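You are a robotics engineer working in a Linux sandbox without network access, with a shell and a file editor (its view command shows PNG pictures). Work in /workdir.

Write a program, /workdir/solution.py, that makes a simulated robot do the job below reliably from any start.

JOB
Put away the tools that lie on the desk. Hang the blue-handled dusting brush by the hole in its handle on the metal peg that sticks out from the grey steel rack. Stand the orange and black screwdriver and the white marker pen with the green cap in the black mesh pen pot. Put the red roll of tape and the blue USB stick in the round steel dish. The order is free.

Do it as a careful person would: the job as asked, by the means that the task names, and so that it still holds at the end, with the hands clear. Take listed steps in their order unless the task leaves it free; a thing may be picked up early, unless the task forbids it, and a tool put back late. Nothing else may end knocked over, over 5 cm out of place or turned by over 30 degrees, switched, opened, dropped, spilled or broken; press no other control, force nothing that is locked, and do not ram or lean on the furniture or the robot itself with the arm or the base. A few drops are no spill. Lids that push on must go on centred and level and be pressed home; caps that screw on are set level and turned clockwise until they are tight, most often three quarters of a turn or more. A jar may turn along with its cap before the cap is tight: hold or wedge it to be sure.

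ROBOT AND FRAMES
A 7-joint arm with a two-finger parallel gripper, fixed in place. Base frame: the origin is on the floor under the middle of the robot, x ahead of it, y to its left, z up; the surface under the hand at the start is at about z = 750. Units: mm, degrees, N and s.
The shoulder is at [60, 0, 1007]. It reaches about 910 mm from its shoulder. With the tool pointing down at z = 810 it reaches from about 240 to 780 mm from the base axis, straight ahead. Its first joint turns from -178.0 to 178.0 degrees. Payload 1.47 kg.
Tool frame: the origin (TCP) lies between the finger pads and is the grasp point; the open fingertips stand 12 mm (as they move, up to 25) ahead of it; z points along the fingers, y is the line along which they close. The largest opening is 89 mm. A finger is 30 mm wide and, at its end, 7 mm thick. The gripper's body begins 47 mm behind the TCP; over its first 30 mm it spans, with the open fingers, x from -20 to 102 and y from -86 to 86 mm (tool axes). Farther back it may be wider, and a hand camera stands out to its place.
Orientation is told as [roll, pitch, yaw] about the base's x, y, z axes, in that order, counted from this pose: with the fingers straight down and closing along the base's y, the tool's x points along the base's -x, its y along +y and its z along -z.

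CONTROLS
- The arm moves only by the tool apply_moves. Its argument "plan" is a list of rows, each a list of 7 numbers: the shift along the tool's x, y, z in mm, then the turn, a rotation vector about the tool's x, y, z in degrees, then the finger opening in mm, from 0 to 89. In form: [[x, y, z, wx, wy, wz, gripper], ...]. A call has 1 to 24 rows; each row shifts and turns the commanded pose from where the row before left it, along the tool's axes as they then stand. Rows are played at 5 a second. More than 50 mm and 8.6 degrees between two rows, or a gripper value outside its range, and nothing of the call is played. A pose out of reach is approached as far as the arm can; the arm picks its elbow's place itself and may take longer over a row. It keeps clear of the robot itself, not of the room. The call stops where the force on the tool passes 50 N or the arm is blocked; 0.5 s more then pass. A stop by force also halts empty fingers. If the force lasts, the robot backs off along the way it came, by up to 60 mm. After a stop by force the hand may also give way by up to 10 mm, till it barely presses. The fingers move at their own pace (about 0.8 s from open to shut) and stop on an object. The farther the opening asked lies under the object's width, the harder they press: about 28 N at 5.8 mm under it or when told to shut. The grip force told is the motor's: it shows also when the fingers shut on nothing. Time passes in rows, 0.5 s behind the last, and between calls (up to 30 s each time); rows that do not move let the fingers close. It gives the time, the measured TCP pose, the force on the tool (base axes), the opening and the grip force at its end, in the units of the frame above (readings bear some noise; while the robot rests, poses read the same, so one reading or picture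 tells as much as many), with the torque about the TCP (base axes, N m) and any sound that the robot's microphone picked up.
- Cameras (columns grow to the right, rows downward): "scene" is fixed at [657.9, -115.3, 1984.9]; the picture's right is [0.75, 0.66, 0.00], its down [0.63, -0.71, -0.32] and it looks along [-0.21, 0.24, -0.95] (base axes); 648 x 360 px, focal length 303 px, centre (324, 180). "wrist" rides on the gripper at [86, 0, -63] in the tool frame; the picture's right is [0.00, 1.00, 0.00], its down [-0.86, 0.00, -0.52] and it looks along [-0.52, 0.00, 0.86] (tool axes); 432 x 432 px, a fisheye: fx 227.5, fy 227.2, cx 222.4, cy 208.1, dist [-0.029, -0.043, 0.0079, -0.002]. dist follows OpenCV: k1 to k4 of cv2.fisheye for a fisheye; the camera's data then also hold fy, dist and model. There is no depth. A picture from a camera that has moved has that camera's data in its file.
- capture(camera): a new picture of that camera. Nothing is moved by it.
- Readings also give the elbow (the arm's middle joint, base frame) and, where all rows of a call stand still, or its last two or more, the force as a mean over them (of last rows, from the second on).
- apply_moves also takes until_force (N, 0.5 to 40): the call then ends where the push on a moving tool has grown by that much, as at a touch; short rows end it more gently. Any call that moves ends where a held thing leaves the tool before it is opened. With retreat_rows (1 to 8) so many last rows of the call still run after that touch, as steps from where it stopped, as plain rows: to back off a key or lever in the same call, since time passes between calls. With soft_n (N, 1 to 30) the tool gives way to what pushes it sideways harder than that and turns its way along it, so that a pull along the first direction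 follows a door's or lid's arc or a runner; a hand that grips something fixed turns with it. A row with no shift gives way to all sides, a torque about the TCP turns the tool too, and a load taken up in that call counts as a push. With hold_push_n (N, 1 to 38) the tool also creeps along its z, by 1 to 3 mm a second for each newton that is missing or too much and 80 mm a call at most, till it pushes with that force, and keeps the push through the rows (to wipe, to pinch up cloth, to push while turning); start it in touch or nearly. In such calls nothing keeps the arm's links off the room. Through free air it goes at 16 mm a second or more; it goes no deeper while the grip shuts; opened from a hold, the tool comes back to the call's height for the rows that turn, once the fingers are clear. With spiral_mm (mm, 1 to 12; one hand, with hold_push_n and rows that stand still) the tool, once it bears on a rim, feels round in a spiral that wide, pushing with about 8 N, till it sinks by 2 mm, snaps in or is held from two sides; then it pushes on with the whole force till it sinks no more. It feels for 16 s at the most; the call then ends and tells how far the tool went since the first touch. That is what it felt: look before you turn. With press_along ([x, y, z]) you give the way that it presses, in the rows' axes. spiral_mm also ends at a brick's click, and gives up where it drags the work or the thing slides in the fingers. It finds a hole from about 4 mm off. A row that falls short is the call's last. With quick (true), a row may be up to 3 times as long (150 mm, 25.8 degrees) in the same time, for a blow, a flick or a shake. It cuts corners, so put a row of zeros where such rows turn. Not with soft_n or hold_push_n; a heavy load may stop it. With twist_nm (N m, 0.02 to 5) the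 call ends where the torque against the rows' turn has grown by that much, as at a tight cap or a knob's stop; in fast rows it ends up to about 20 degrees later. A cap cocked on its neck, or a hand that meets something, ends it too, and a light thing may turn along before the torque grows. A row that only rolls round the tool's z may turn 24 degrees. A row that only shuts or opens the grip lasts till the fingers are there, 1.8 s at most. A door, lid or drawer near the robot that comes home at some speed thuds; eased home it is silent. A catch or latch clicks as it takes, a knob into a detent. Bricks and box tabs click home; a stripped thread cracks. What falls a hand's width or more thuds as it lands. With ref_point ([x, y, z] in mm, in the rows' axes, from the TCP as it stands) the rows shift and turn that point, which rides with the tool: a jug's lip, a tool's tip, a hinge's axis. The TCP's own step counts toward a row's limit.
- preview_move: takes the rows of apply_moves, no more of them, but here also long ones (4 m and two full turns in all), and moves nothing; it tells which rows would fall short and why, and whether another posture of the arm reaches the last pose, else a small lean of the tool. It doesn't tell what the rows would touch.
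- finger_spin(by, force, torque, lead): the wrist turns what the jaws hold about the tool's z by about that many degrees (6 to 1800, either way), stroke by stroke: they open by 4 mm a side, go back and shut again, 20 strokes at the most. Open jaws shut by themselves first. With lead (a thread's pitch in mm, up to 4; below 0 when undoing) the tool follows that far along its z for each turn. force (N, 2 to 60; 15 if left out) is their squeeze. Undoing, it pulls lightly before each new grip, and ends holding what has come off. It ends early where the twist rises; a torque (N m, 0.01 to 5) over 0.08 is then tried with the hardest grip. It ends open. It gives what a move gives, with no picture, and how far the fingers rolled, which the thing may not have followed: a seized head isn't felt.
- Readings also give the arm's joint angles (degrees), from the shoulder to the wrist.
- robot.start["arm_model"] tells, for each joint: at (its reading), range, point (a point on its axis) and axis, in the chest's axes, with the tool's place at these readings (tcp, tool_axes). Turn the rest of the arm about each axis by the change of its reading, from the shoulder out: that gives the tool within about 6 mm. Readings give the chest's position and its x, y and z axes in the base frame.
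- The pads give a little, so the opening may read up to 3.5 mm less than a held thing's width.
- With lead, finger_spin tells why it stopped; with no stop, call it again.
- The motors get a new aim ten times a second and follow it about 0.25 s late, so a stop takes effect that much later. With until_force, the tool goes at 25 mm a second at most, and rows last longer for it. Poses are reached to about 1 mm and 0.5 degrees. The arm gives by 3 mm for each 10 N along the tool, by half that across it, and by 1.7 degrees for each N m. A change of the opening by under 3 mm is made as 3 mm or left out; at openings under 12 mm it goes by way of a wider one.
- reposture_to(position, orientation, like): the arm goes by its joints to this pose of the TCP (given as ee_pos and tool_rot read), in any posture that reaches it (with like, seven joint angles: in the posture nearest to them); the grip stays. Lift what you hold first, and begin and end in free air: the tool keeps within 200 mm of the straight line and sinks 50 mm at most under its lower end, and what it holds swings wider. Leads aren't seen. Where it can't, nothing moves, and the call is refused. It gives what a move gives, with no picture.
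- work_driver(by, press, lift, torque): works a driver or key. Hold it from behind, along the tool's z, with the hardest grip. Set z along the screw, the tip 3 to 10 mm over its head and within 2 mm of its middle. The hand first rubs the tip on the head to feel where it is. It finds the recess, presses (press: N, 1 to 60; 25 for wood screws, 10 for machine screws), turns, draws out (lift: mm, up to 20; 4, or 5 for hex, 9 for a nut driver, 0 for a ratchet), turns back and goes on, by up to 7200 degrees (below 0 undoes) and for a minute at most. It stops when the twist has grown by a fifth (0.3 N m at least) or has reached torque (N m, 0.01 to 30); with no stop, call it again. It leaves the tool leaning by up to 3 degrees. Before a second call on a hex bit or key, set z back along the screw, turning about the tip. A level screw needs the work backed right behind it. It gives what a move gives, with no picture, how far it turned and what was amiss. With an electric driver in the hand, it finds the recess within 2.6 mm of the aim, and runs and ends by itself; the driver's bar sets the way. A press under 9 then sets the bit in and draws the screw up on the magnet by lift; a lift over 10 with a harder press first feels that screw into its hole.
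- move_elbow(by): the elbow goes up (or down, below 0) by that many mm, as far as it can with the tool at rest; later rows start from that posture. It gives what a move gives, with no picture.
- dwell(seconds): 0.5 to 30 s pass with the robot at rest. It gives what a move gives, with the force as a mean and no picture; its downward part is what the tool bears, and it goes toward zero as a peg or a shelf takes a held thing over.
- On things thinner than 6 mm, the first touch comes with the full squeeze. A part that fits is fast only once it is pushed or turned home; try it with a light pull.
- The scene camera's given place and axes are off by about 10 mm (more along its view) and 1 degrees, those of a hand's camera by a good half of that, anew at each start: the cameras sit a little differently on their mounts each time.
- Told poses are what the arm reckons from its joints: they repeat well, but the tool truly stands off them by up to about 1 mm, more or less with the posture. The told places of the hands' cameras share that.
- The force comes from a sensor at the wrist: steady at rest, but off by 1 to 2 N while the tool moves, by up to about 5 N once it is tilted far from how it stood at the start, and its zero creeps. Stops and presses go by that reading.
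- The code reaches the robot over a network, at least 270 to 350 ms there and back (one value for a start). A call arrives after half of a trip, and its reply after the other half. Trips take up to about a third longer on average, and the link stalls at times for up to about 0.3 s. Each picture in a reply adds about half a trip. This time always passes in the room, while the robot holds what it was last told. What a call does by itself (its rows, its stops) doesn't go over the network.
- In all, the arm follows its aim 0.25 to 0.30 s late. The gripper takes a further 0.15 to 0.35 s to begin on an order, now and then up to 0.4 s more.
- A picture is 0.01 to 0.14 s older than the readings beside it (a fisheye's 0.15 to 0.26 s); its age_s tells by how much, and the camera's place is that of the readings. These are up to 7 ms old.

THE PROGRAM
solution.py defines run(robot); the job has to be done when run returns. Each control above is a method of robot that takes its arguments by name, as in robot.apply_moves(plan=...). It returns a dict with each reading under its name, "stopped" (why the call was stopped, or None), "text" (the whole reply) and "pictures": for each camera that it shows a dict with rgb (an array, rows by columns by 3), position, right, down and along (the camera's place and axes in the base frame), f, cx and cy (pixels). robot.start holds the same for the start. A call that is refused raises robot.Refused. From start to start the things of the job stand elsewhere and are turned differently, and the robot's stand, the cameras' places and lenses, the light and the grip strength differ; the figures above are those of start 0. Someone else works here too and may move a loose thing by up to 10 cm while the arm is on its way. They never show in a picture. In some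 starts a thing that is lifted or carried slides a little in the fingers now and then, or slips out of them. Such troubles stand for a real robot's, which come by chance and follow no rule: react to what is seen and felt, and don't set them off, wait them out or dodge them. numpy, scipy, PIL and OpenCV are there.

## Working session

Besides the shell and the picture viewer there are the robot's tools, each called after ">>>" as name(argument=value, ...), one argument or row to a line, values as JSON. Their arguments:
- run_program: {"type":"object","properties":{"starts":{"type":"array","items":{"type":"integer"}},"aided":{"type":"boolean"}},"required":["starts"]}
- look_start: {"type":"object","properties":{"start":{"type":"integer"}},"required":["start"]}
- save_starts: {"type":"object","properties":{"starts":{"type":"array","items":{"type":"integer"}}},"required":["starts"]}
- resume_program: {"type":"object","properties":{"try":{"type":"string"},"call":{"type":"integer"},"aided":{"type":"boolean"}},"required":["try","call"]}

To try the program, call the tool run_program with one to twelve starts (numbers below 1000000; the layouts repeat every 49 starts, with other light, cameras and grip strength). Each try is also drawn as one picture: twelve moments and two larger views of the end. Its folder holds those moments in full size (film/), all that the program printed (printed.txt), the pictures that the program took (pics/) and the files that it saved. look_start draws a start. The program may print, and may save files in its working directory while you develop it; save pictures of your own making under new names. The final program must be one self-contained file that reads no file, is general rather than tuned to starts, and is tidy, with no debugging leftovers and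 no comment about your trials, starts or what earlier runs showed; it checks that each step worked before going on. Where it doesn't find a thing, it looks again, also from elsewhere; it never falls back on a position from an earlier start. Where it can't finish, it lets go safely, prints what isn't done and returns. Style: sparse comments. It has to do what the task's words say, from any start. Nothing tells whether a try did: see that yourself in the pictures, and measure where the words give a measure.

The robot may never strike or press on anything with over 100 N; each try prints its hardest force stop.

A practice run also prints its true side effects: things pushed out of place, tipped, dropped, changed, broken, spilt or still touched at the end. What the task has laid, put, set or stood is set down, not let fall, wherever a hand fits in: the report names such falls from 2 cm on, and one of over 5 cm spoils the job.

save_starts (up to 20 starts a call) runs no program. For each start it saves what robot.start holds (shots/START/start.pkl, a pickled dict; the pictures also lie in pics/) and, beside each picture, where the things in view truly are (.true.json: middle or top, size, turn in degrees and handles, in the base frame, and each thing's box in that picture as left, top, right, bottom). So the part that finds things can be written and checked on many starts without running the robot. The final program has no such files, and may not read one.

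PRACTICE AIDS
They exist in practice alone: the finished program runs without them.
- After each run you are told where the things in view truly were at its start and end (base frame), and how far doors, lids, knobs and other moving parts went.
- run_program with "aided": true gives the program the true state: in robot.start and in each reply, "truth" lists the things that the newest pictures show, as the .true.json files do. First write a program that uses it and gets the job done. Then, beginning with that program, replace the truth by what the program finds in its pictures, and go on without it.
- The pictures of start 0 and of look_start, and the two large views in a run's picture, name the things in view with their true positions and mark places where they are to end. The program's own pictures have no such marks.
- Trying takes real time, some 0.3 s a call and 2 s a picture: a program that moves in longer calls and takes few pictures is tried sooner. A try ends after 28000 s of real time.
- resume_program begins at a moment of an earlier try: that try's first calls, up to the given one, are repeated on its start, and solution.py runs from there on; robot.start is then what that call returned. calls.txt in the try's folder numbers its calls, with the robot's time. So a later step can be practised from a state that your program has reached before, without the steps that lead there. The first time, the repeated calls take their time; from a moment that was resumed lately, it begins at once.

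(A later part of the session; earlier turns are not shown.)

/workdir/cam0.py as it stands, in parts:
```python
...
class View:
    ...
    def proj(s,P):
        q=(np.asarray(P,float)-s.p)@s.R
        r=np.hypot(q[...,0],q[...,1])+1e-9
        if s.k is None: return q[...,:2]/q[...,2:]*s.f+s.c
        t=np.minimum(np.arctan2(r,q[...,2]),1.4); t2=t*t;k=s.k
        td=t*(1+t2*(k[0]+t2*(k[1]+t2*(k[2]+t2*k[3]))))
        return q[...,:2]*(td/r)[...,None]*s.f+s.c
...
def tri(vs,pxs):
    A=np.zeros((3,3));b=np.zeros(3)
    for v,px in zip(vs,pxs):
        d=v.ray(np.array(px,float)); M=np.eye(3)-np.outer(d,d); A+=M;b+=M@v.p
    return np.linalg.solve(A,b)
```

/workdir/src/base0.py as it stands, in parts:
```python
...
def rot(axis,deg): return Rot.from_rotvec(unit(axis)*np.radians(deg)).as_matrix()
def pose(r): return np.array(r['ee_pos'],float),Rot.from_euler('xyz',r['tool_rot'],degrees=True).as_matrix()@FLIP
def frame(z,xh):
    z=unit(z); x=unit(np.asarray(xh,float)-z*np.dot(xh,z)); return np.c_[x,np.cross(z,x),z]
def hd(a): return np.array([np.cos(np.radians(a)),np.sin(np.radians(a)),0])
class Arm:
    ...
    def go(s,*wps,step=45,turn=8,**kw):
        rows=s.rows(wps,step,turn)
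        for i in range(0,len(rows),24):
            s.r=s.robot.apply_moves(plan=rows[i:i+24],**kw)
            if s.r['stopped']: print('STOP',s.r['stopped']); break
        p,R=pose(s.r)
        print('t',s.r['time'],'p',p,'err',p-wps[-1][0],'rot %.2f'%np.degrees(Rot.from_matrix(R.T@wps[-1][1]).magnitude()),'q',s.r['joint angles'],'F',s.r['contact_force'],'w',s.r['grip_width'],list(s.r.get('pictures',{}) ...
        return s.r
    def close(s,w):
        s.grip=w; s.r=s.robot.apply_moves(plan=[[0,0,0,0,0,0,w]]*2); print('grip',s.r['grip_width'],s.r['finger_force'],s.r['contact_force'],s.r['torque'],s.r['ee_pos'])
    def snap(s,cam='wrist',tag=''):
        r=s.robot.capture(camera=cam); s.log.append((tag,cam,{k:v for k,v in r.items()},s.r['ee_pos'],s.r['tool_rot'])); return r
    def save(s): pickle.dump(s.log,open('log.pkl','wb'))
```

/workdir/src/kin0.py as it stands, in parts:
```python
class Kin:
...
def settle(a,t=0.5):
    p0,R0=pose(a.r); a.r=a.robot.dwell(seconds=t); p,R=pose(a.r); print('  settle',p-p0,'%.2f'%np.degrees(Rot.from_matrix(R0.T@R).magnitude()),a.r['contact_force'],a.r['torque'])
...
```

>>> run_program(
  starts=[0],
  aided=true,
)

```text
start 0: the program ran to its end; ended at 164 s after 112 calls; force stops 0; side effects: none; picture: runs/008_start0/film.png
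truly, at the start (base frame, mm): dusting brush middle [382.0, 142.0, 758.0], turned -45.0 degrees; rack peg top [332.0, 446.0, 1124.0], turned -45.0 degrees; cross screwdriver middle [547.0, -75.0, 765.0], turned -57.0 degrees; pen pot middle [568.0, 102.0, 799.0], turned -159.0 degrees; marker pen middle [740.0, -209.0, 759.0], turned 69.0 degrees; insulating tape middle [635.0, -15.0, 759.0], turned 80.0 degrees; steel parts dish middle [534.0, 371.0, 771.0], turned -45.0 degrees; usb stick middle [513.0, 173.0, 754.0], turned 22.0 degrees
truly, at the end (base frame, mm): dusting brush middle [364.0, 200.0, 758.0], turned -46.0 degrees; rack peg top [332.0, 446.0, 1124.0], turned -45.0 degrees; cross screwdriver middle [547.0, -75.0, 765.0], turned -57.0 degrees; pen pot middle [568.0, 102.0, 799.0], turned -159.0 degrees; marker pen middle [740.0, -209.0, 759.0], turned 69.0 degrees; insulating tape middle [635.0, -15.0, 759.0], turned 80.0 degrees; steel parts dish middle [534.0, 371.0, 771.0], turned -45.0 degrees; usb stick middle [513.0, 173.0, 754.0], turned 22.0 degrees; patch lead middle [667.0, 256.0, 753.0]; left patch plug middle [713.0, 303.0, 757.0], turned -45.0 degrees; hard drive middle [797.0, 111.0, 760.0], turned -43.0 degrees; right patch plug middle [783.0, 232.0, 757.0], turned -45.0 degrees; paper ball middle [548.0, 496.0, 768.0]; microfibre cloth middle [768.0, 404.0, 751.0], its own corners [[660.0, 400.0, 751.0], [769.0, 301.0, 751.0], [871.0, 407.0, 751.0], [762.0, 506.0, 751.0]], 100% lying open
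ool_rot': 'list', 'contact_force': 'list', 'torque': 'list', 'grip_width': 'float', 'finger_force': 'float', 'joint angles': 'list', 'elbow': 'list', 'chest position': 'list', 'chest axes': 'list', 'truth': 'list', 'pictures': 'dict', 'arm_model': 'dict'}
t 2.3 p [381.8 142.  950.2] err [-0.2  0.   0.2] rot 0.24 q [43.8, -22.9, -18.4, 141.1, -8.0, 61.2, -104.2] F [0.6, -0.3, -0.1] w 69.9 []
t 3.7 p [382.4 141.4 819.1] err [ 0.4 -0.6 -0.9] rot 0.32 q [44.5, -7.0, -21.3, 151.8, -4.4, 35.1, -108.0] F [-0.1, -0.1, -0.3] w 69.9 []
[0.3 0.  0. ] [-0.3  0.   0. ] [0. 0. 0.]
[0.6 0.  0. ] [ 0.32 -0.07 -0.2 ] [0. 0. 0.]
[0.9 0.  0. ] [ 0.02 -0.07 -0.2 ] [0. 0. 0.]
[1.2 0.  0. ] [-0.28 -0.07 -0.2 ] [0. 0. 0.]
[1.5 0.  0. ] [ 0.41  0.21 -0.2 ] [0. 0. 0.]
[1.8 0.  0. ] [ 0.11  0.21 -0.1 ] [0. 0. 0.]
[1.5 0.  0. ] [ 0.41  0.21 -0.1 ] [0. 0. 0.]
[1.2 0.  0. ] [ 0.64  0.28 -0.1 ] [0. 0. 0.]
[0.9 0.  0. ] [-0.05 -0.    0.  ] [0. 0. 0.]
[0.6 0.  0. ] [ 0.25 -0.    0.  ] [0. 0. 0.]
[0.3 0.  0. ] [0.62 0.07 0.  ] [0. 0. 0.]
[-0.  0.  0.] [-0.07 -0.07  0.1 ] [0. 0. 0.]
[-0.   0.3  0. ] [-0.07 -0.37  0.1 ] [0. 0. 0.]
[-0.   0.6  0. ] [-0.28  0.53  0.1 ] [0. 0. 0.]
[-0.   0.9  0. ] [-0.28  0.23  0.1 ] [0. 0. 0.]
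[-0.   1.2  0. ] [-0.28 -0.07  0.1 ] [0. 0. 0.]
[-0.   1.5  0. ] [-0.28 -0.37  0.1 ] [0. 0. 0.]
[-0.   1.8  0. ] [-0.14  0.18  0.1 ] [0. 0. 0.]
[-0.   1.8  0. ] [-0.21  0.25  0.1 ] [0. 0. 0.]
[-0.   1.8  0. ] [-0.21  0.25  0.1 ] [0. 0. 0.]
[-0.   1.8  0. ] [-0.14  0.18  0.1 ] [0. 0. 0.]
[-0.   1.8  1. ] [-0.28  0.32  0.1 ] [0. 0. 0.]
[-0.   1.8  2. ] [-0.28  0.04  0.  ] [0. 0. 0.]
[-0.   1.8  3. ] [-0.21  0.25 -0.1 ] [0. 0. 0.]
[-0.   1.8  4. ] [-0.35  0.25 -0.2 ] [0. 0. 0.]
-115 18.0 [-0.1, -0.3, 0.0] [365. 200.]
-100 30.7 [0.1, 0.0, -0.2] [365. 200.]
-85 30.7 [0.2, -0.3, 0.0] [365. 200.]
-70 30.7 [-0.2, -0.2, -0.1] [365. 200.]
-62 30.4 [-0.1, 0.0, 0.2] [365. 200.]
-55 28.7 [-0.1, 0.1, 0.2] [365. 200.]
-50 27.5 [-0.3, 0.0, 0.1] [365. 200.]
-46 26.7 [0.0, 0.1, 0.0] [365. 200.]
-42 26.1 [-0.3, 0.0, 0.2] [365. 200.]
-38 26.1 [0.0, -0.3, -0.1] [365. 200.]
-34 29.3 [0.0, -0.3, 0.1] [365. 200.]
-28 33.1 [0.1, -0.4, 0.1] [365. 200.]
-20 39.7 [0.1, -0.1, -0.3] [365. 200.]
-10 44.4 [-0.5, -0.5, 2.4] [365. 200.]
0 50.8 [-0.3, -0.2, 0.1] [365. 200.]
10 50.8 [-0.1, -0.1, 0.1] [365. 200.]
25 51.3 [-0.3, -0.2, -0.3] [365. 200.]
40 51.3 [-0.3, -0.3, -0.2] [365. 200.]
60 50.8 [-0.2, -0.4, -0.4] [365. 200.]
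80 49.9 [-0.2, -0.2, -0.2] [364. 200.]
100 49.9 [-0.1, -0.3, -0.3] [365. 200.]
```

```bash
cd /workdir; cat > src/e6.py <<'E'
def run(robot):
    import io,contextlib
    a=Arm(robot); a.kin=Kin(robot.start)
    v=hd(45);u=hd(-45)
    b=np.array([382,142,0.]); R=frame(-Z,-u)
    a.grip=70
    a.go((b+950*Z,R)); a.go((b+820*Z,R))
    r=robot.dwell(seconds=1); p0,R0=pose(r); c=0
    for d in [.15]*8:
        c+=d; r=robot.apply_moves(plan=[[0,0,0,0,0,d,70]]+[[0,0,0,0,0,0,70]]*3); p,Rr=pose(r)
        print(round(c,2),R0.T@(p-p0),np.degrees(Rot.from_matrix(R0.T@Rr).as_rotvec()))
    a.r=r
    def brush():
        t=[t for t in robot.capture(camera='wrist')['truth'] if t['name']=='dusting brush'][0]; return np.array([*t['centre'][:2],0]),hd(t['yaw'])
    for s in [-40,-80,15,25,38]:
        with contextlib.redirect_stdout(io.StringIO()):
            b,d=brush(); R=frame(-Z,-d); g=b+s*d+776.5*Z
            a.go((g+20*Z,R),(g,R),step=20); a.close(0); w=a.r['grip_width']
            R2=rot(np.cross(Z,-d),15)@R
            h=(s+112)*np.sin(np.radians(15))
            a.go((g+(h+10)*Z,R)); a.go((g+(h+10)*Z,R2)); a.go((g+(h+4)*Z,R2)); settle(a); F0=a.r['contact_force'][2]
            out=[]
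            for k in range(8):
                a.r=robot.apply_moves(plan=[[*(R2.T@(-1.5*Z)),0,0,0,0]]+[[0,0,0,0,0,0,0]]*2); out.append(round(a.r['contact_force'][2]-F0,1))
                if out[-1]>12: break
            a.go((g+(h+10)*Z,R2),(g+(h+10)*Z,R)); a.go((g+2*Z,R),step=10,until_force=6); a.close(70); a.go((g+40*Z,R))
        print(s,w,out)
E
cat src/base0.py src/kin0.py src/e6.py > solution.py
```

```text
(no output)
```

>>> run_program(
  starts=[0],
  aided=true,
)

```text
start 0: the program ran to its end; ended at 154 s after 106 calls; force stops 0; side effects: none; picture: runs/009_start0/film.png
truly, at the start (base frame, mm): dusting brush middle [382.0, 142.0, 758.0], turned -45.0 degrees; rack peg top [332.0, 446.0, 1124.0], turned -45.0 degrees; cross screwdriver middle [547.0, -75.0, 765.0], turned -57.0 degrees; pen pot middle [568.0, 102.0, 799.0], turned -159.0 degrees; marker pen middle [740.0, -209.0, 759.0], turned 69.0 degrees; insulating tape middle [635.0, -15.0, 759.0], turned 80.0 degrees; steel parts dish middle [534.0, 371.0, 771.0], turned -45.0 degrees; usb stick middle [513.0, 173.0, 754.0], turned 22.0 degrees
truly, at the end (base frame, mm): dusting brush middle [365.0, 200.0, 758.0], turned -45.0 degrees; rack peg top [332.0, 446.0, 1124.0], turned -45.0 degrees; cross screwdriver middle [547.0, -75.0, 765.0], turned -57.0 degrees; pen pot middle [568.0, 102.0, 799.0], turned -159.0 degrees; marker pen middle [740.0, -209.0, 759.0], turned 69.0 degrees; insulating tape middle [635.0, -15.0, 759.0], turned 80.0 degrees; steel parts dish middle [534.0, 371.0, 771.0], turned -45.0 degrees; usb stick middle [513.0, 173.0, 754.0], turned 22.0 degrees; case screw middle [529.0, 350.0, 768.0], turned 55.0 degrees; case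 screw middle [561.0, 373.0, 768.0], turned 170.0 degrees; patch lead middle [667.0, 256.0, 753.0]; left patch plug middle [713.0, 303.0, 757.0], turned -45.0 degrees; paper ball middle [548.0, 496.0, 768.0]; right patch plug middle [783.0, 232.0, 757.0], turned -45.0 degrees; hard drive middle [797.0, 111.0, 760.0], turned -43.0 degrees; microfibre cloth middle [768.0, 404.0, 751.0], its own corners [[660.0, 400.0, 751.0], [769.0, 301.0, 751.0], [871.0, 407.0, 751.0], [762.0, 506.0, 751.0]], 100% lying open
{'stopped': 'NoneType', 'text': 'str', 'time': 'float', 'ee_pos': 'list', 'tool_rot': 'list', 'contact_force': 'list', 'torque': 'list', 'grip_width': 'float', 'finger_force': 'float', 'joint angles': 'list', 'elbow': 'list', 'chest position': 'list', 'chest axes': 'list', 'truth': 'list', 'pictures': 'dict', 'arm_model': 'dict'}
t 2.3 p [381.8 142.  950.2] err [-0.2  0.   0.2] rot 0.24 q [43.8, -22.9, -18.4, 141.1, -8.0, 61.2, -104.2] F [0.6, -0.3, -0.1] w 69.9 []
t 3.7 p [382.4 141.4 819.1] err [ 0.4 -0.6 -0.9] rot 0.32 q [44.5, -7.0, -21.3, 151.8, -4.4, 35.1, -108.0] F [-0.1, -0.1, -0.3] w 69.9 []
0.15 [0. 0. 0.] [0. 0. 0.]
0.3 [0. 0. 0.] [0. 0. 0.]
0.45 [-0.07 -0.07  0.  ] [0.  0.  0.5]
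0.6 [-0.07 -0.07  0.  ] [0.  0.  0.5]
0.75 [0. 0. 0.] [0.  0.  0.5]
0.9 [0. 0. 0.] [0.  0.  0.5]
1.05 [-0.07 -0.07  0.  ] [0. 0. 1.]
1.2 [-0.07 -0.07  0.  ] [0. 0. 1.]
-40 25.5 [0.0, -0.1, 0.0, 0.1, 0.0, 2.9, 4.6, 5.0]
-80 30.7 [0.0, 0.1, 0.2, 0.3, 0.3, 0.8, 2.1, 3.5]
15 51.3 [0.1, 0.7, 2.0, 2.6, 2.5, 3.0, 2.3, 2.9]
25 51.3 [-0.2, -0.1, -0.2, -0.1, 0.0, 1.1, 2.5, 2.6]
38 51.3 [0.0, 0.0, -0.1, -0.2, -0.2, 1.9, 3.4, 3.4]
```

```bash
cd /workdir; sed -e '/^import/d;/^from/d' cam0.py > src/cam0.py; cat > src/exp_common.py <<'E'
from scipy.ndimage import map_coordinates
FIX=np.array([-0.14,-1.13,-8.1,0.07,0.1,0.04])
def look(a):
    a.r=a.robot.dwell(seconds=0.5); return View(a.snap()['pictures']['wrist'],FIX)
def circle_fit(w,img,c,ex,ey,r,span):
    th=np.linspace(0,2*np.pi,48,endpoint=False); ring=np.cos(th)[:,None]*ex+np.sin(th)[:,None]*ey
    for step in(span/8,span/40):
        g=np.arange(-8,9)*step; C=c+g[:,None,None]*ex+g[None,:,None]*ey
        def S(rr):
            px=w.proj(C[:,:,None]+rr*ring); return map_coordinates(img,[px[...,1],px[...,0]],order=1)
        sc=np.sqrt(np.maximum(S(r-.45)-S(r+.45),0)).mean(2); i,j=np.unravel_index(sc.argmax(),sc.shape); c=C[i,j]
    return c,sc.max()
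def hole_of(a,w,guess):
    p,R=pose(a.r); im=w.rgb.astype(float); bl=-(im[...,2]-im[...,0])/(im[...,2]+im[...,0]+10)
    best=max((circle_fit(w,bl,p+R@guess,R[:,0],R[:,1],r,6)+(r,) for r in np.arange(3.9,5.2,.1)),key=lambda t:t[1])
    return R.T@(best[0]-p),best[2]
E
cat > src/e3.py <<'E'
def run(robot):
    a=Arm(robot); a.kin=Kin(robot.start)
    v=hd(45);u=hd(-45);peg=np.array([332,446,1124.])
    b=np.array([382,142,0.])-40.5*u
    a.grip=50
    a.go((b+950*Z,frame(-Z,-u)))
    a.go((b+800*Z,frame(-Z,-u)))
    a.go((b+776.5*Z,frame(-Z,-u)),step=15,until_force=8)
    a.close(0)
    a.go((b+850*Z,frame(-Z,-u))); print(hole_of(a,look(a),[62,1,12]))
    a.go((b+1000*Z+50*v,frame(-Z,-u)))
    R=frame(v-Z,Z)
    a.go((b+1100*Z+50*v,R))
    tip=peg+0.9*u-47.3*v+13.4*Z; hole=np.array([62,0,19])
    a.go((tip-R@hole-60*R[:,2]+40*u,R))
    ws=[];px=[]
    for d in([0,30,-20],[-25,0,-20],[0,-30,-20]):
        a.go((tip-R@hole+R@d,R)); w=look(a); print(hole_of(a,w,[62,1,12]))
        c,s=circle_fit(w,w.rgb.astype(float).mean(2),tip,R[:,0],R[:,1],4,4); ws.append(w);px.append(w.proj(c)); print(R.T@(c-tip),s)
    t=tri(ws,px); print('tip',t,R.T@(t-tip),[w.proj(t)-p for w,p in zip(ws,px)])
    a.go((tip-R@hole-14*R[:,2],R))
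    a.save()
E
cat src/base0.py src/kin0.py src/cam0.py src/exp_common.py src/e3.py > solution.py
```

```text
(no output)
```

>>> run_program(
  starts=[0],
  aided=true,
)

```text
start 0: the program ran to its end; ended at 28 s after 20 calls; force stops 0; side effects: paint brush is still touched; picture: runs/010_start0/film.png
truly, at the start (base frame, mm): dusting brush middle [382.0, 142.0, 758.0], turned -45.0 degrees; rack peg top [332.0, 446.0, 1124.0], turned -45.0 degrees; cross screwdriver middle [547.0, -75.0, 765.0], turned -57.0 degrees; pen pot middle [568.0, 102.0, 799.0], turned -159.0 degrees; marker pen middle [740.0, -209.0, 759.0], turned 69.0 degrees; insulating tape middle [635.0, -15.0, 759.0], turned 80.0 degrees; steel parts dish middle [534.0, 371.0, 771.0], turned -45.0 degrees; usb stick middle [513.0, 173.0, 754.0], turned 22.0 degrees
truly, at the end (base frame, mm): dusting brush middle [242.0, 353.0, 1076.0], turned -136.0 degrees; rack peg top [332.0, 446.0, 1124.0], turned -45.0 degrees; cross screwdriver middle [547.0, -75.0, 765.0], turned -57.0 degrees; pen pot middle [568.0, 102.0, 799.0], turned -159.0 degrees; marker pen middle [740.0, -209.0, 759.0], turned 69.0 degrees; insulating tape middle [635.0, -15.0, 759.0], turned 80.0 degrees; steel parts dish middle [534.0, 371.0, 771.0], turned -45.0 degrees; usb stick middle [513.0, 173.0, 754.0], turned 22.0 degrees; flat screwdriver middle [311.0, 637.0, 1295.0], turned -45.0 degrees; torch middle [389.0, 714.0, 1302.0], turned -33.0 degrees
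{'stopped': 'NoneType', 'text': 'str', 'time': 'float', 'ee_pos': 'list', 'tool_rot': 'list', 'contact_force': 'list', 'torque': 'list', 'grip_width': 'float', 'finger_force': 'float', 'joint angles': 'list', 'elbow': 'list', 'chest position': 'list', 'chest axes': 'list', 'truth': 'list', 'pictures': 'dict', 'arm_model': 'dict'}
t 2.4 p [353.  169.5 950.2] err [-0.36 -1.14  0.2 ] rot 0.24 q [44.6, -25.3, -13.4, 143.5, -6.3, 61.5, -99.4] F [0.1, -0.4, 0.2] w 49.9 []
t 4.0 p [354.1 170.7 799.7] err [ 0.74  0.06 -0.3 ] rot 0.36 q [45.4, -5.5, -15.6, 155.0, -3.6, 30.4, -102.1] F [0.1, 0.0, 0.2] w 49.9 []
t 5.8 p [352.8 170.7 776.2] err [-0.56  0.06 -0.3 ] rot 0.36 q [45.7, -1.0, -15.7, 156.1, 0.0, 24.6, -105.0] F [0.0, 0.0, 0.0] w 49.9 []
grip 25.5 28.1 [-0.1, -0.2, -0.1] [0.03, 0.0, 0.01] [353.2, 171.0, 776.4]
t 9.0 p [353.2 170.9 850.3] err [-0.16  0.26  0.3 ] rot 0.37 q [44.1, -14.3, -14.1, 152.7, -5.6, 41.6, -100.3] F [0.0, -0.1, -1.0] w 25.5 []
(array([59.75,  1.3 , 12.  ]), np.float64(4.5))
t 12.6 p [388.7 205.9 999.9] err [-0.02 -0.09 -0.1 ] rot 0.42 q [47.7, -17.5, -14.2, 128.8, -4.3, 68.3, -99.6] F [-0.1, -0.2, -1.0] w 25.5 []
t 16.0 p [ 388.5  205.8 1099.8] err [-0.22 -0.19 -0.2 ] rot 0.35 q [27.8, -49.1, 0.3, 153.6, 22.0, 33.5, -30.4] F [-0.6, 0.1, -0.6] w 25.5 []
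t 17.6 p [ 256.7  313.2 1148.8] err [-0.27  0.07 -0.62] rot 0.23 q [28.9, -59.1, 23.8, 147.2, 23.5, 44.6, -4.9] F [-0.1, 0.2, -0.6] w 25.5 []
t 18.6 p [ 270.4  340.  1120.7] err [ 0.5  -0.2  -0.44] rot 0.37 q [28.0, -52.6, 28.0, 148.1, 25.0, 37.0, -4.3] F [-0.4, 0.3, -0.8] w 25.5 []
(array([60.95,  1.15, 12.  ]), np.float64(3.9))
[ 1.1 -0.4  0. ] 7.45343147344929
t 21.7 p [ 236.2  349.1 1103.7] err [0.01 0.18 0.24] rot 0.26 q [30.3, -56.6, 32.5, 151.3, 26.8, 36.5, 0.6] F [-0.3, 0.1, -0.6] w 25.5 []
(array([61.85,  0.85, 12.  ]), np.float64(4.1))
[ 1.7 -0.1  0. ] 4.554014102353164
t 24.6 p [ 226.8  383.3 1121.1] err [-0.68  0.67 -0.04] rot 0.43 q [26.9, -51.9, 36.9, 144.1, 25.3, 37.9, 4.3] F [-0.2, 0.2, -0.3] w 25.5 []
(array([61.7,  1.3, 12. ]), np.float64(4.1))
[1.4 0.2 0. ] 8.6672557842588
tip [ 299.33  412.18 1139.42] [ 1.63 -0.09 -1.23] [array([-0.1 , -0.38]), array([0.01, 0.22]), array([0.09, 0.18])]
t 27.6 p [ 252.3  364.3 1116.8] err [ 0.61 -0.12 -0.09] rot 0.25 q [27.7, -51.6, 32.8, 147.1, 25.4, 35.4, 0.0] F [-0.3, -0.1, -0.8] w 25.5 []
```

```bash
cd /workdir; python3 - <<'E'
import cv2,glob,numpy as np
fs=sorted(glob.glob('/workdir/runs/010_start0/pics/*wrist.png'))[1:]
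ims=[cv2.imread(f)[110:210,175:275] for f in fs]
up=lambda i:cv2.resize(i,None,fx=4.8,fy=4.8,interpolation=cv2.INTER_CUBIC)
g=lambda x:cv2.cvtColor(np.clip(x,0,255).astype(np.uint8),cv2.COLOR_GRAY2BGR)
f=[i.astype(float) for i in ims]
cv2.imwrite('/workdir/v/a.png',np.vstack([np.hstack([up(i) for i in ims]),np.hstack([up(g(60+1.5*(i[...,0]-i[...,2]))) for i in f]),np.hstack([up(g(i[...,0])) for i in f])]))
E
```

```text
(no output)
```

View /workdir/v/a.png

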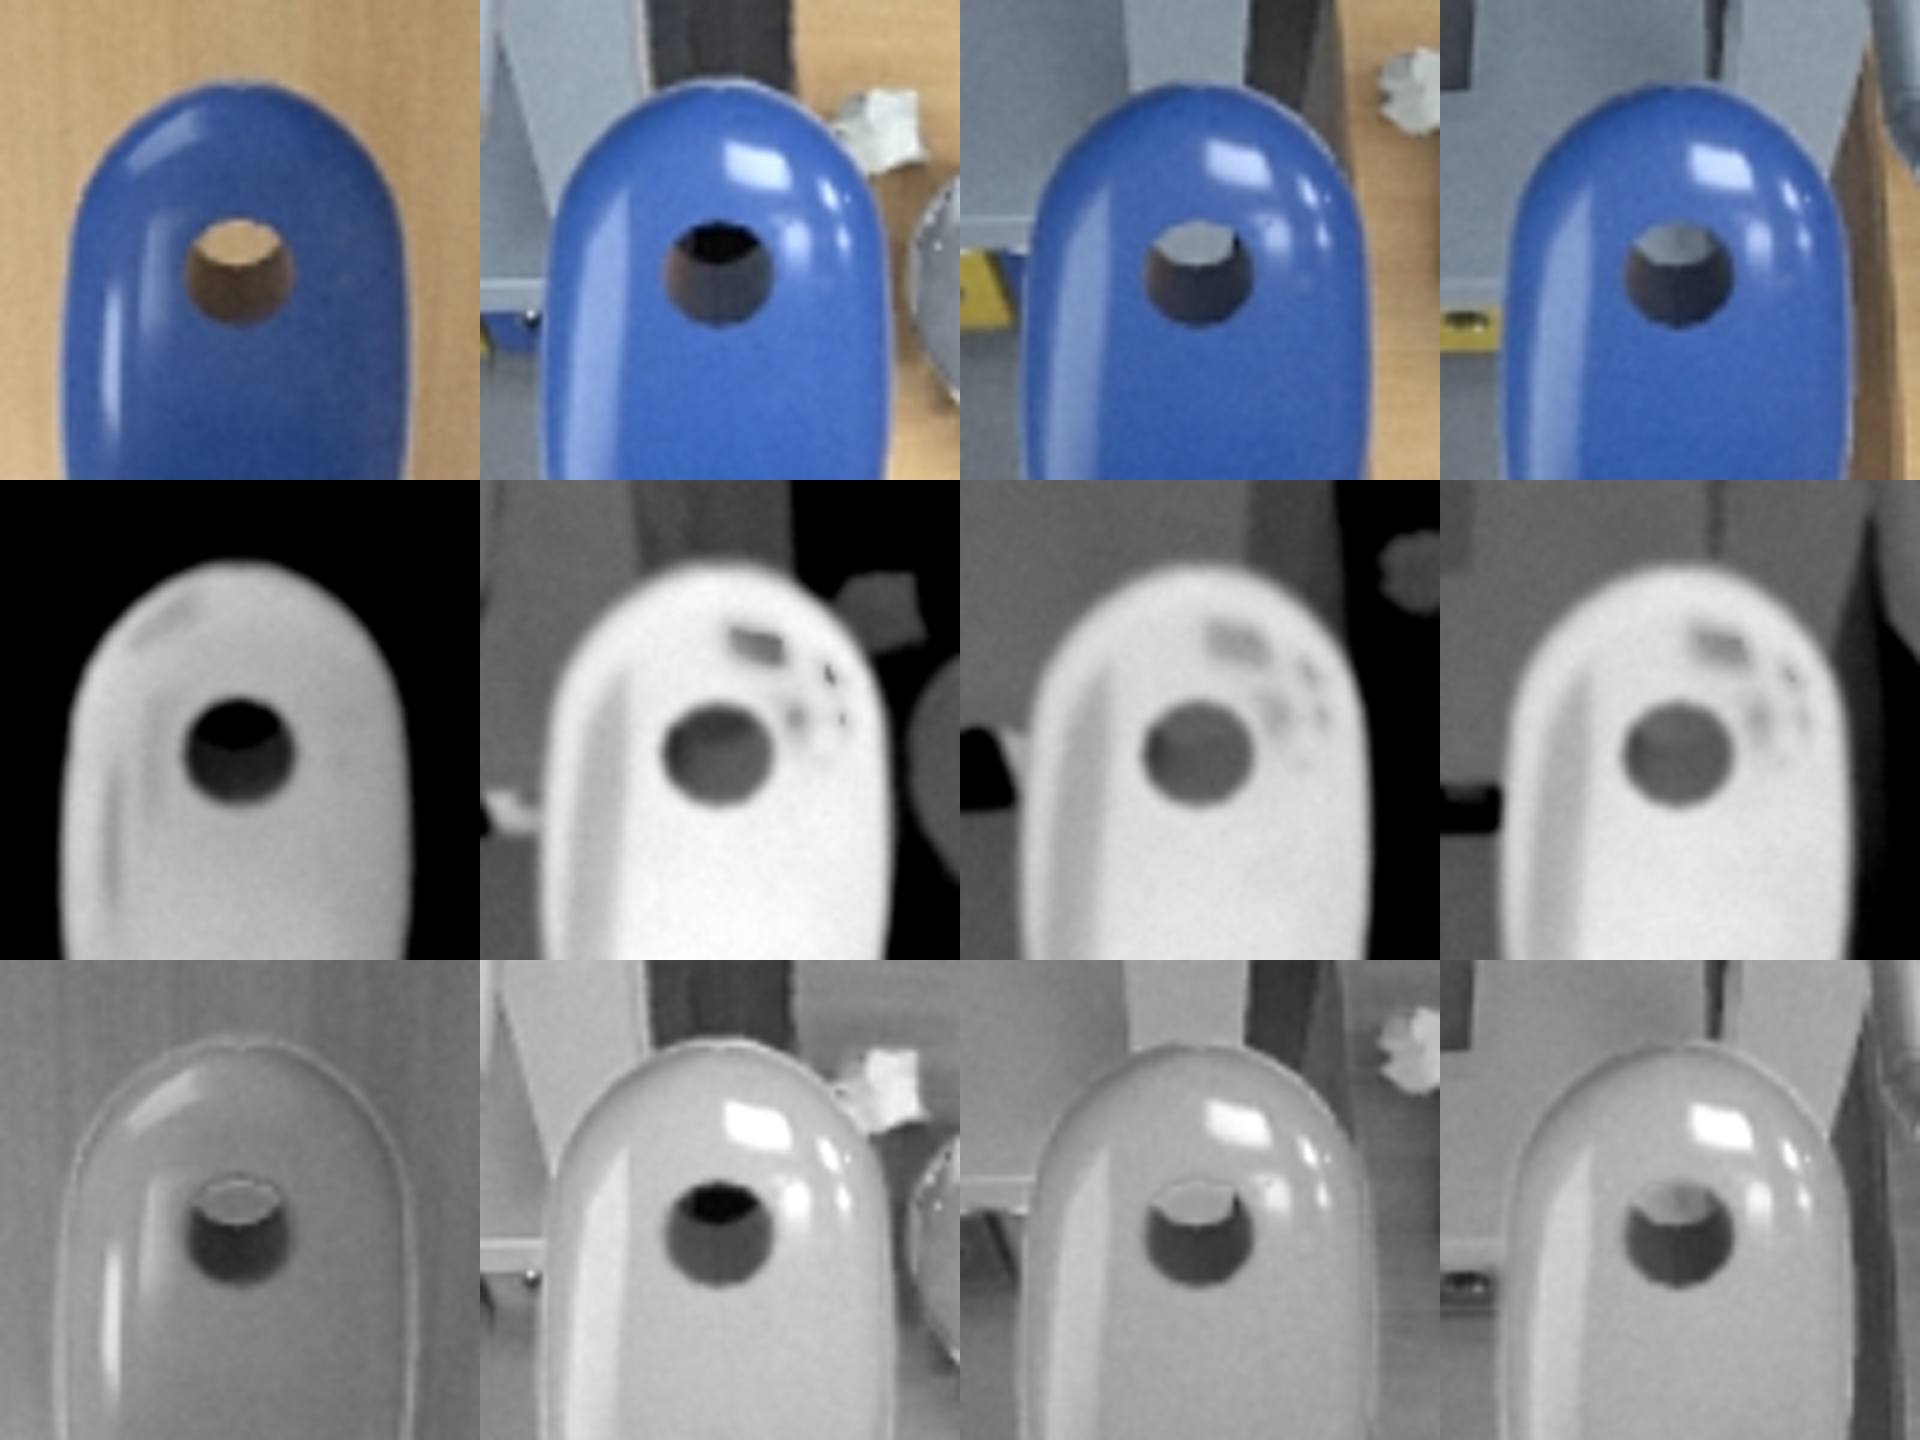

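```bash
cd /workdir; cat > t8.py <<'E'
from cam0 import *
for run in('005','010'):
  log=pickle.load(open(f'runs/{run}_start0/log.pkl','rb'))
  for l in log:
    if l[1]!='wrist': continue
    R=Rot.from_euler('xyz',l[4],degrees=True).as_matrix()@np.diag([-1,1,-1]); v=View(l[2]['pictures']['wrist'])
    print(np.array(l[3]),R[:,2],R[:,0],'tool',R.T@(v.p0-l[3]),'base',v.p0-l[3]-R@[86.2,0,-63.2],np.degrees(Rot.from_matrix(R.T@v.R0).as_euler('xyz')))
E
python3 t8.py
```

```text
[515.6  16.2 993.6] [ 0.57  0.57 -0.59] [0.41 0.41 0.81] tool [ 87.28   0.67 -63.79] base [ 0.58 -0.36  1.22] [-30.96   0.08  89.98]
[467.1 175.1 974.8] [ 0.65 -0.51 -0.57] [ 0.31 -0.51  0.81] tool [ 87.39  -0.41 -63.65] base [ 0.36 -0.09  1.29] [-31.09  -0.05  90.1 ]
[467.1 175.1 974.8] [ 0.65 -0.51 -0.57] [ 0.31 -0.51  0.81] tool [ 87.39  -0.41 -63.65] base [ 0.36 -0.09  1.29] [-31.09  -0.05  90.1 ]
[599.8  61.5 955.4] [-0.24  0.41 -0.88] [-0.67  0.59  0.45] tool [ 86.23  -0.   -64.29] base [ 0.24 -0.43  0.97] [-31.18   0.14  89.94]
[560.8  99.7 955.6] [ 0.41 -0.24 -0.88] [ 0.59 -0.67  0.45] tool [ 87.3   -0.38 -63.78] base [ 0.68 -0.33  1.06] [-31.08  -0.14  90.11]
[450.5 -49.5 910.8] [ 0.68  0.69 -0.26] [0.18 0.18 0.97] tool [ 87.39   0.55 -63.32] base [ 0.53 -0.24  1.18] [-30.94   0.09  89.98]
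[566.   66.4 997.8] [ 0.18  0.17 -0.97] [0.69 0.68 0.24] tool [ 86.52   0.6  -64.36] base [ 0.44 -0.4   1.2 ] [-30.96  -0.01  89.99]
[ 602.5 -136.7  946. ] [ 0.59  0.66 -0.47] [0.39 0.27 0.88] tool [ 87.34   0.48 -63.34] base [ 0.7  -0.12  1.02] [-31.03  -0.01  89.98]
[ 315.   300.8 1198.7] [ 0.11  0.98 -0.18] [0.02 0.18 0.98] tool [ 87.11   0.31 -63.37] base [ 0.31 -0.04  0.93] [-31.08   0.05  89.88]
[ 275.7  379.1 1170. ] [ 0.58  0.66 -0.48] [0.41 0.27 0.87] tool [ 87.29   0.36 -63.85] base [ 0.33 -0.38  1.22] [-31.     0.01  89.96]
[ 275.7  379.1 1169.9] [ 0.58  0.66 -0.48] [0.41 0.27 0.87] tool [ 87.38   0.35 -63.89] base [ 0.33 -0.38  1.32] [-31.01   0.02  89.96]
[ 275.7  379.1 1169.9] [ 0.58  0.66 -0.48] [0.41 0.27 0.87] tool [ 87.42   0.42 -63.84] base [ 0.43 -0.38  1.32] [-31.     0.01  89.96]
[ 295.7  409.5 1076.9] [ 0.69  0.69 -0.21] [0.15 0.15 0.98] tool [ 87.25   0.43 -63.29] base [ 0.39 -0.21  1.04] [-30.97   0.03  89.96]
[ 297.6  461.6 1128.2] [0.42 0.91 0.03] [-0.07 -0.    1.  ] tool [ 87.16   0.52 -62.88] base [0.53 0.06 1.  ] [-31.01  -0.05  89.88]
[ 297.8  461.3 1124.3] [0.4  0.92 0.04] [-0.12  0.01  0.99] tool [ 87.28   1.04 -63.28] base [ 0.79 -0.48  1.19] [-30.99  -0.03  89.9 ]
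[ 307.3  305.2 1159. ] [0.17 0.98 0.02] [-0.   -0.02  1.  ] tool [ 87.33   0.48 -63.41] base [ 0.43 -0.31  1.13] [-31.05   0.05  89.9 ]
[350.  173.9 850.3] [ 0.  0. -1.] [-0.71  0.7  -0.  ] tool [ 85.87  -0.01 -64.25] base [ 0.22 -0.24  1.05] [-31.17   0.12  89.97]
[349.8 173.8 777.6] [ 0.  0. -1.] [-0.71  0.7  -0.  ] tool [ 85.8    0.35 -64.35] base [ 0.53 -0.03  1.15] [-31.14   0.12  90.07]
[349.8 173.8 777.6] [ 0.  0. -1.] [-0.71  0.7  -0.  ] tool [ 85.8    0.35 -64.35] base [ 0.53 -0.03  1.15] [-31.14   0.11  90.07]
[351.2 174.  850.1] [-0. -0. -1.] [-0.7   0.71  0.  ] tool [ 85.84  -0.13 -64.3 ] base [ 0.16 -0.34  1.1 ] [-31.13   0.18  90.06]
[463.9 201.4 999.6] [-0. -0. -1.] [-0.7   0.71  0.  ] tool [ 85.77  -0.07 -64.3 ] base [ 0.25 -0.35  1.1 ] [-31.13   0.16  89.97]
[ 463.1  201.8 1100.1] [ 0.5   0.5  -0.71] [0.5  0.5  0.71] tool [ 86.94   0.4  -63.54] base [ 0.49 -0.09  0.76] [-30.98   0.06  89.98]
[353.2 170.9 850.3] [-0. -0. -1.] [-0.71  0.71 -0.  ] tool [ 85.55   0.26 -64.3 ] base [ 0.65 -0.27  1.1 ] [-31.19   0.12  89.98]
[ 270.   339.9 1121.2] [ 0.5   0.5  -0.71] [0.5 0.5 0.7] tool [ 86.88   0.59 -63.81] base [ 0.46 -0.38  0.92] [-31.     0.06  90.  ]
[ 236.4  349.1 1103.6] [ 0.5   0.5  -0.71] [0.5  0.5  0.71] tool [ 87.18   0.39 -63.82] base [ 0.46 -0.1   1.13] [-30.98   0.03  89.99]
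[ 226.8  382.9 1121.1] [ 0.5   0.5  -0.71] [0.5 0.5 0.7] tool [ 87.04   0.74 -63.83] base [ 0.63 -0.41  1.04] [-31.02   0.07  90.01]
```

```bash
cd /workdir; cat > src/exp_common.py <<'E'
from scipy.ndimage import map_coordinates
FIX=np.array([-0.14,-1.13,-8.1,0.07,0.1,0.04])
MOUNT=Rot.from_euler('xyz',[-31.05,0,90],degrees=True).as_matrix(); CAMP=np.array([86.2,0,-63.2])
def look(a):
    a.r=a.robot.dwell(seconds=0.5); return View(a.snap()['pictures']['wrist'],FIX)
def tool_of(w):
    R=w.R0@MOUNT.T; return w.p0-R@CAMP,R
def circle_fit(w,img,c,ex,ey,r,span):
    th=np.linspace(0,2*np.pi,48,endpoint=False); ring=np.cos(th)[:,None]*ex+np.sin(th)[:,None]*ey
    for step in(span/8,span/50):
        g=np.arange(-8,9)*step; C=c+g[:,None,None]*ex+g[None,:,None]*ey
        def S(rr):
            px=w.proj(C[:,:,None]+rr*ring); return map_coordinates(img,[px[...,1],px[...,0]],order=1)
        sc=np.sqrt(np.maximum(S(r-.45)-S(r+.45),0)).mean(2); i,j=np.unravel_index(sc.argmax(),sc.shape); c=C[i,j]
    return c,sc.max()
def hole_of(w,guess):
    p,R=tool_of(w); im=w.rgb.astype(float); bl=im[...,0]-im[...,2]
    best=max((circle_fit(w,bl,p+R@guess,R[:,0],R[:,1],r,6)+(r,) for r in np.arange(3.9,5.2,.05)),key=lambda t:t[1])
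    return R.T@(best[0]-p),round(best[2],2)
E
cat > src/e4.py <<'E'
def run(robot):
    r=robot.dwell(seconds=0.5)
    robot.start=r
    a=Arm(robot); a.grip=0
    v=hd(45);u=hd(-45)
    R=frame(v-Z,Z); D=np.array([.47,-.27,1.08])
    tip=np.array([299.33,412.18,1139.42])
    h,rad=hole_of(look(a),[61,1,12]); print(h,rad); hole=h+[0,0,7]
    def at():
        p,Rr=pose(a.r); return R.T@(p+D+Rr@hole-tip)
    def mv(d,**kw):
        dd=np.round(np.array(d)-at()); n=int(max(1,abs(dd).max()/kw.pop('step',20)))
        a.r=robot.apply_moves(plan=[[*(dd/n),0,0,0,0]]*n+[[0,0,0,0,0,0,0]]*3,**kw)
    for dx,dy in[(0,0),(1,0),(-1,0),(2,0),(-2,0),(0,1),(0,-1),(0,2),(0,-2),(4,0),(-4,0),(0,4),(0,-4),(-8,0),(7,0)]:
        mv([dx,dy,-10]); F0=np.array(a.r['contact_force']); s=at(); out=[]
        for k in range(20):
            a.r=robot.apply_moves(plan=[[0,0,1,0,0,0,0]]+[[0,0,0,0,0,0,0]]*2); F=R.T@(np.array(a.r['contact_force'])-F0)
            if np.linalg.norm(F)>0.7: out.append(f'{at()[2]:.1f}:{F.round(1)}')
            if np.linalg.norm(F)>3: break
        print(s[:2],'end %.1f'%at()[2],*out[-4:]); a.snap()
        mv([*at()[:2],-10])
    print(hole_of(look(a),[61,1,12]))
    a.save()
E
cat src/base0.py src/kin0.py src/cam0.py src/exp_common.py src/e4.py > solution.py
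```

```text
(no output)
```

>>> resume_program(
  try="runs/010_start0",
  call=20,
  aided=true,
)

```text
start 0: the program ran to its end; ended at 432 s after 293 calls; force stops 0; side effects: paint brush is still touched; picture: runs/011_start0/film.png
truly, at the start (base frame, mm): dusting brush middle [382.0, 142.0, 758.0], turned -45.0 degrees; rack peg top [332.0, 446.0, 1124.0], turned -45.0 degrees; cross screwdriver middle [547.0, -75.0, 765.0], turned -57.0 degrees; pen pot middle [568.0, 102.0, 799.0], turned -159.0 degrees; marker pen middle [740.0, -209.0, 759.0], turned 69.0 degrees; insulating tape middle [635.0, -15.0, 759.0], turned 80.0 degrees; steel parts dish middle [534.0, 371.0, 771.0], turned -45.0 degrees; usb stick middle [513.0, 173.0, 754.0], turned 22.0 degrees
truly, at the end (base frame, mm): dusting brush middle [259.0, 372.0, 1068.0], turned -135.0 degrees; rack peg top [332.0, 446.0, 1124.0], turned -45.0 degrees; cross screwdriver middle [547.0, -75.0, 765.0], turned -57.0 degrees; pen pot middle [568.0, 102.0, 799.0], turned -159.0 degrees; marker pen middle [740.0, -209.0, 759.0], turned 69.0 degrees; insulating tape middle [635.0, -15.0, 759.0], turned 80.0 degrees; steel parts dish middle [534.0, 371.0, 771.0], turned -45.0 degrees; usb stick middle [513.0, 173.0, 754.0], turned 22.0 degrees; flat screwdriver middle [311.0, 637.0, 1295.0], turned -45.0 degrees; torch middle [389.0, 714.0, 1302.0], turned -33.0 degrees
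{'stopped': 'NoneType', 'text': 'str', 'time': 'float', 'ee_pos': 'list', 'tool_rot': 'list', 'contact_force': 'list', 'mean force': 'list', 'torque': 'list', 'grip_width': 'float', 'finger_force': 'float', 'joint angles': 'list', 'elbow': 'list', 'chest position': 'list', 'chest axes': 'list', 'truth': 'list', 'pictures': 'dict'}
[60.76  0.76 12.  ] 4.45
[ 0.17 -0.33] end -0.1 -3.3:[-0.6  0.2 -2.5] -3.0:[-0.8  0.1 -2.3] -2.4:[-1.   0.1 -2.8] -0.1:[-2.  -0.2 -2.3]
[ 1.49 -0.4 ] end 0.3 -0.2:[-0.2 -0.  -1.4] 0.3:[-1.  -0.1 -3.2]
[-1.22 -0.4 ] end 4.7 3.1:[-1.9  0.2 -1.8] 4.7:[-2.9 -0.1 -0.7]
[ 1.87 -0.26] end 1.4 1.0:[-2.  -0.1 -1.2] 1.4:[-2.4  0.5 -2.4]
[-1.5   0.59] end 10.7 6.5:[-1.  -0.3 -0. ]
[-0.71  0.94] end 4.4 4.3:[-2.  -0.6 -1.3] 4.4:[-3.2 -0.5 -2.3]
[ 0.83 -1.6 ] end 3.5 3.5:[-1.7  0.3 -1.9] 3.5:[-1.3  0.2 -2.8]
[-1.18  1.58] end 5.0 4.6:[-1.2 -0.2 -0.7] 4.8:[-1.6 -0.1 -2.3] 5.0:[-1.9  0.1 -2.7]
[ 0.43 -2.38] end 5.1 4.7:[ 0.2 -0.4 -1.5] 5.1:[-0.5 -1.1 -3. ]
[4.31 0.94] end 2.5 1.7:[ 0.1  0.1 -1. ] 2.3:[-0.1  0.3 -1.7] 2.5:[-1.   0.4 -2.9]
[-3.32 -0.61] end 9.1 9.0:[ 1.3  0.9 -1.6] 9.1:[ 2.5  0.6 -1.8]
[0.59 3.28] end 8.1 6.5:[ 0.2 -0.1 -1.6] 6.9:[-0.3 -0.1 -2.9] 8.1:[-0.  -0.3 -3. ]
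[ 0.26 -3.09] end 9.2 8.8:[-0.3 -0.2 -1.2] 9.2:[-0.5 -0.1 -2.7]
[-6.74  0.73] end 10.4
[7.29 0.94] end 5.3 5.1:[-0.2 -0.1 -0.7] 5.3:[-0.4 -0.  -3. ]
(array([59.38,  2.5 , 12.  ]), np.float64(4.35))
```

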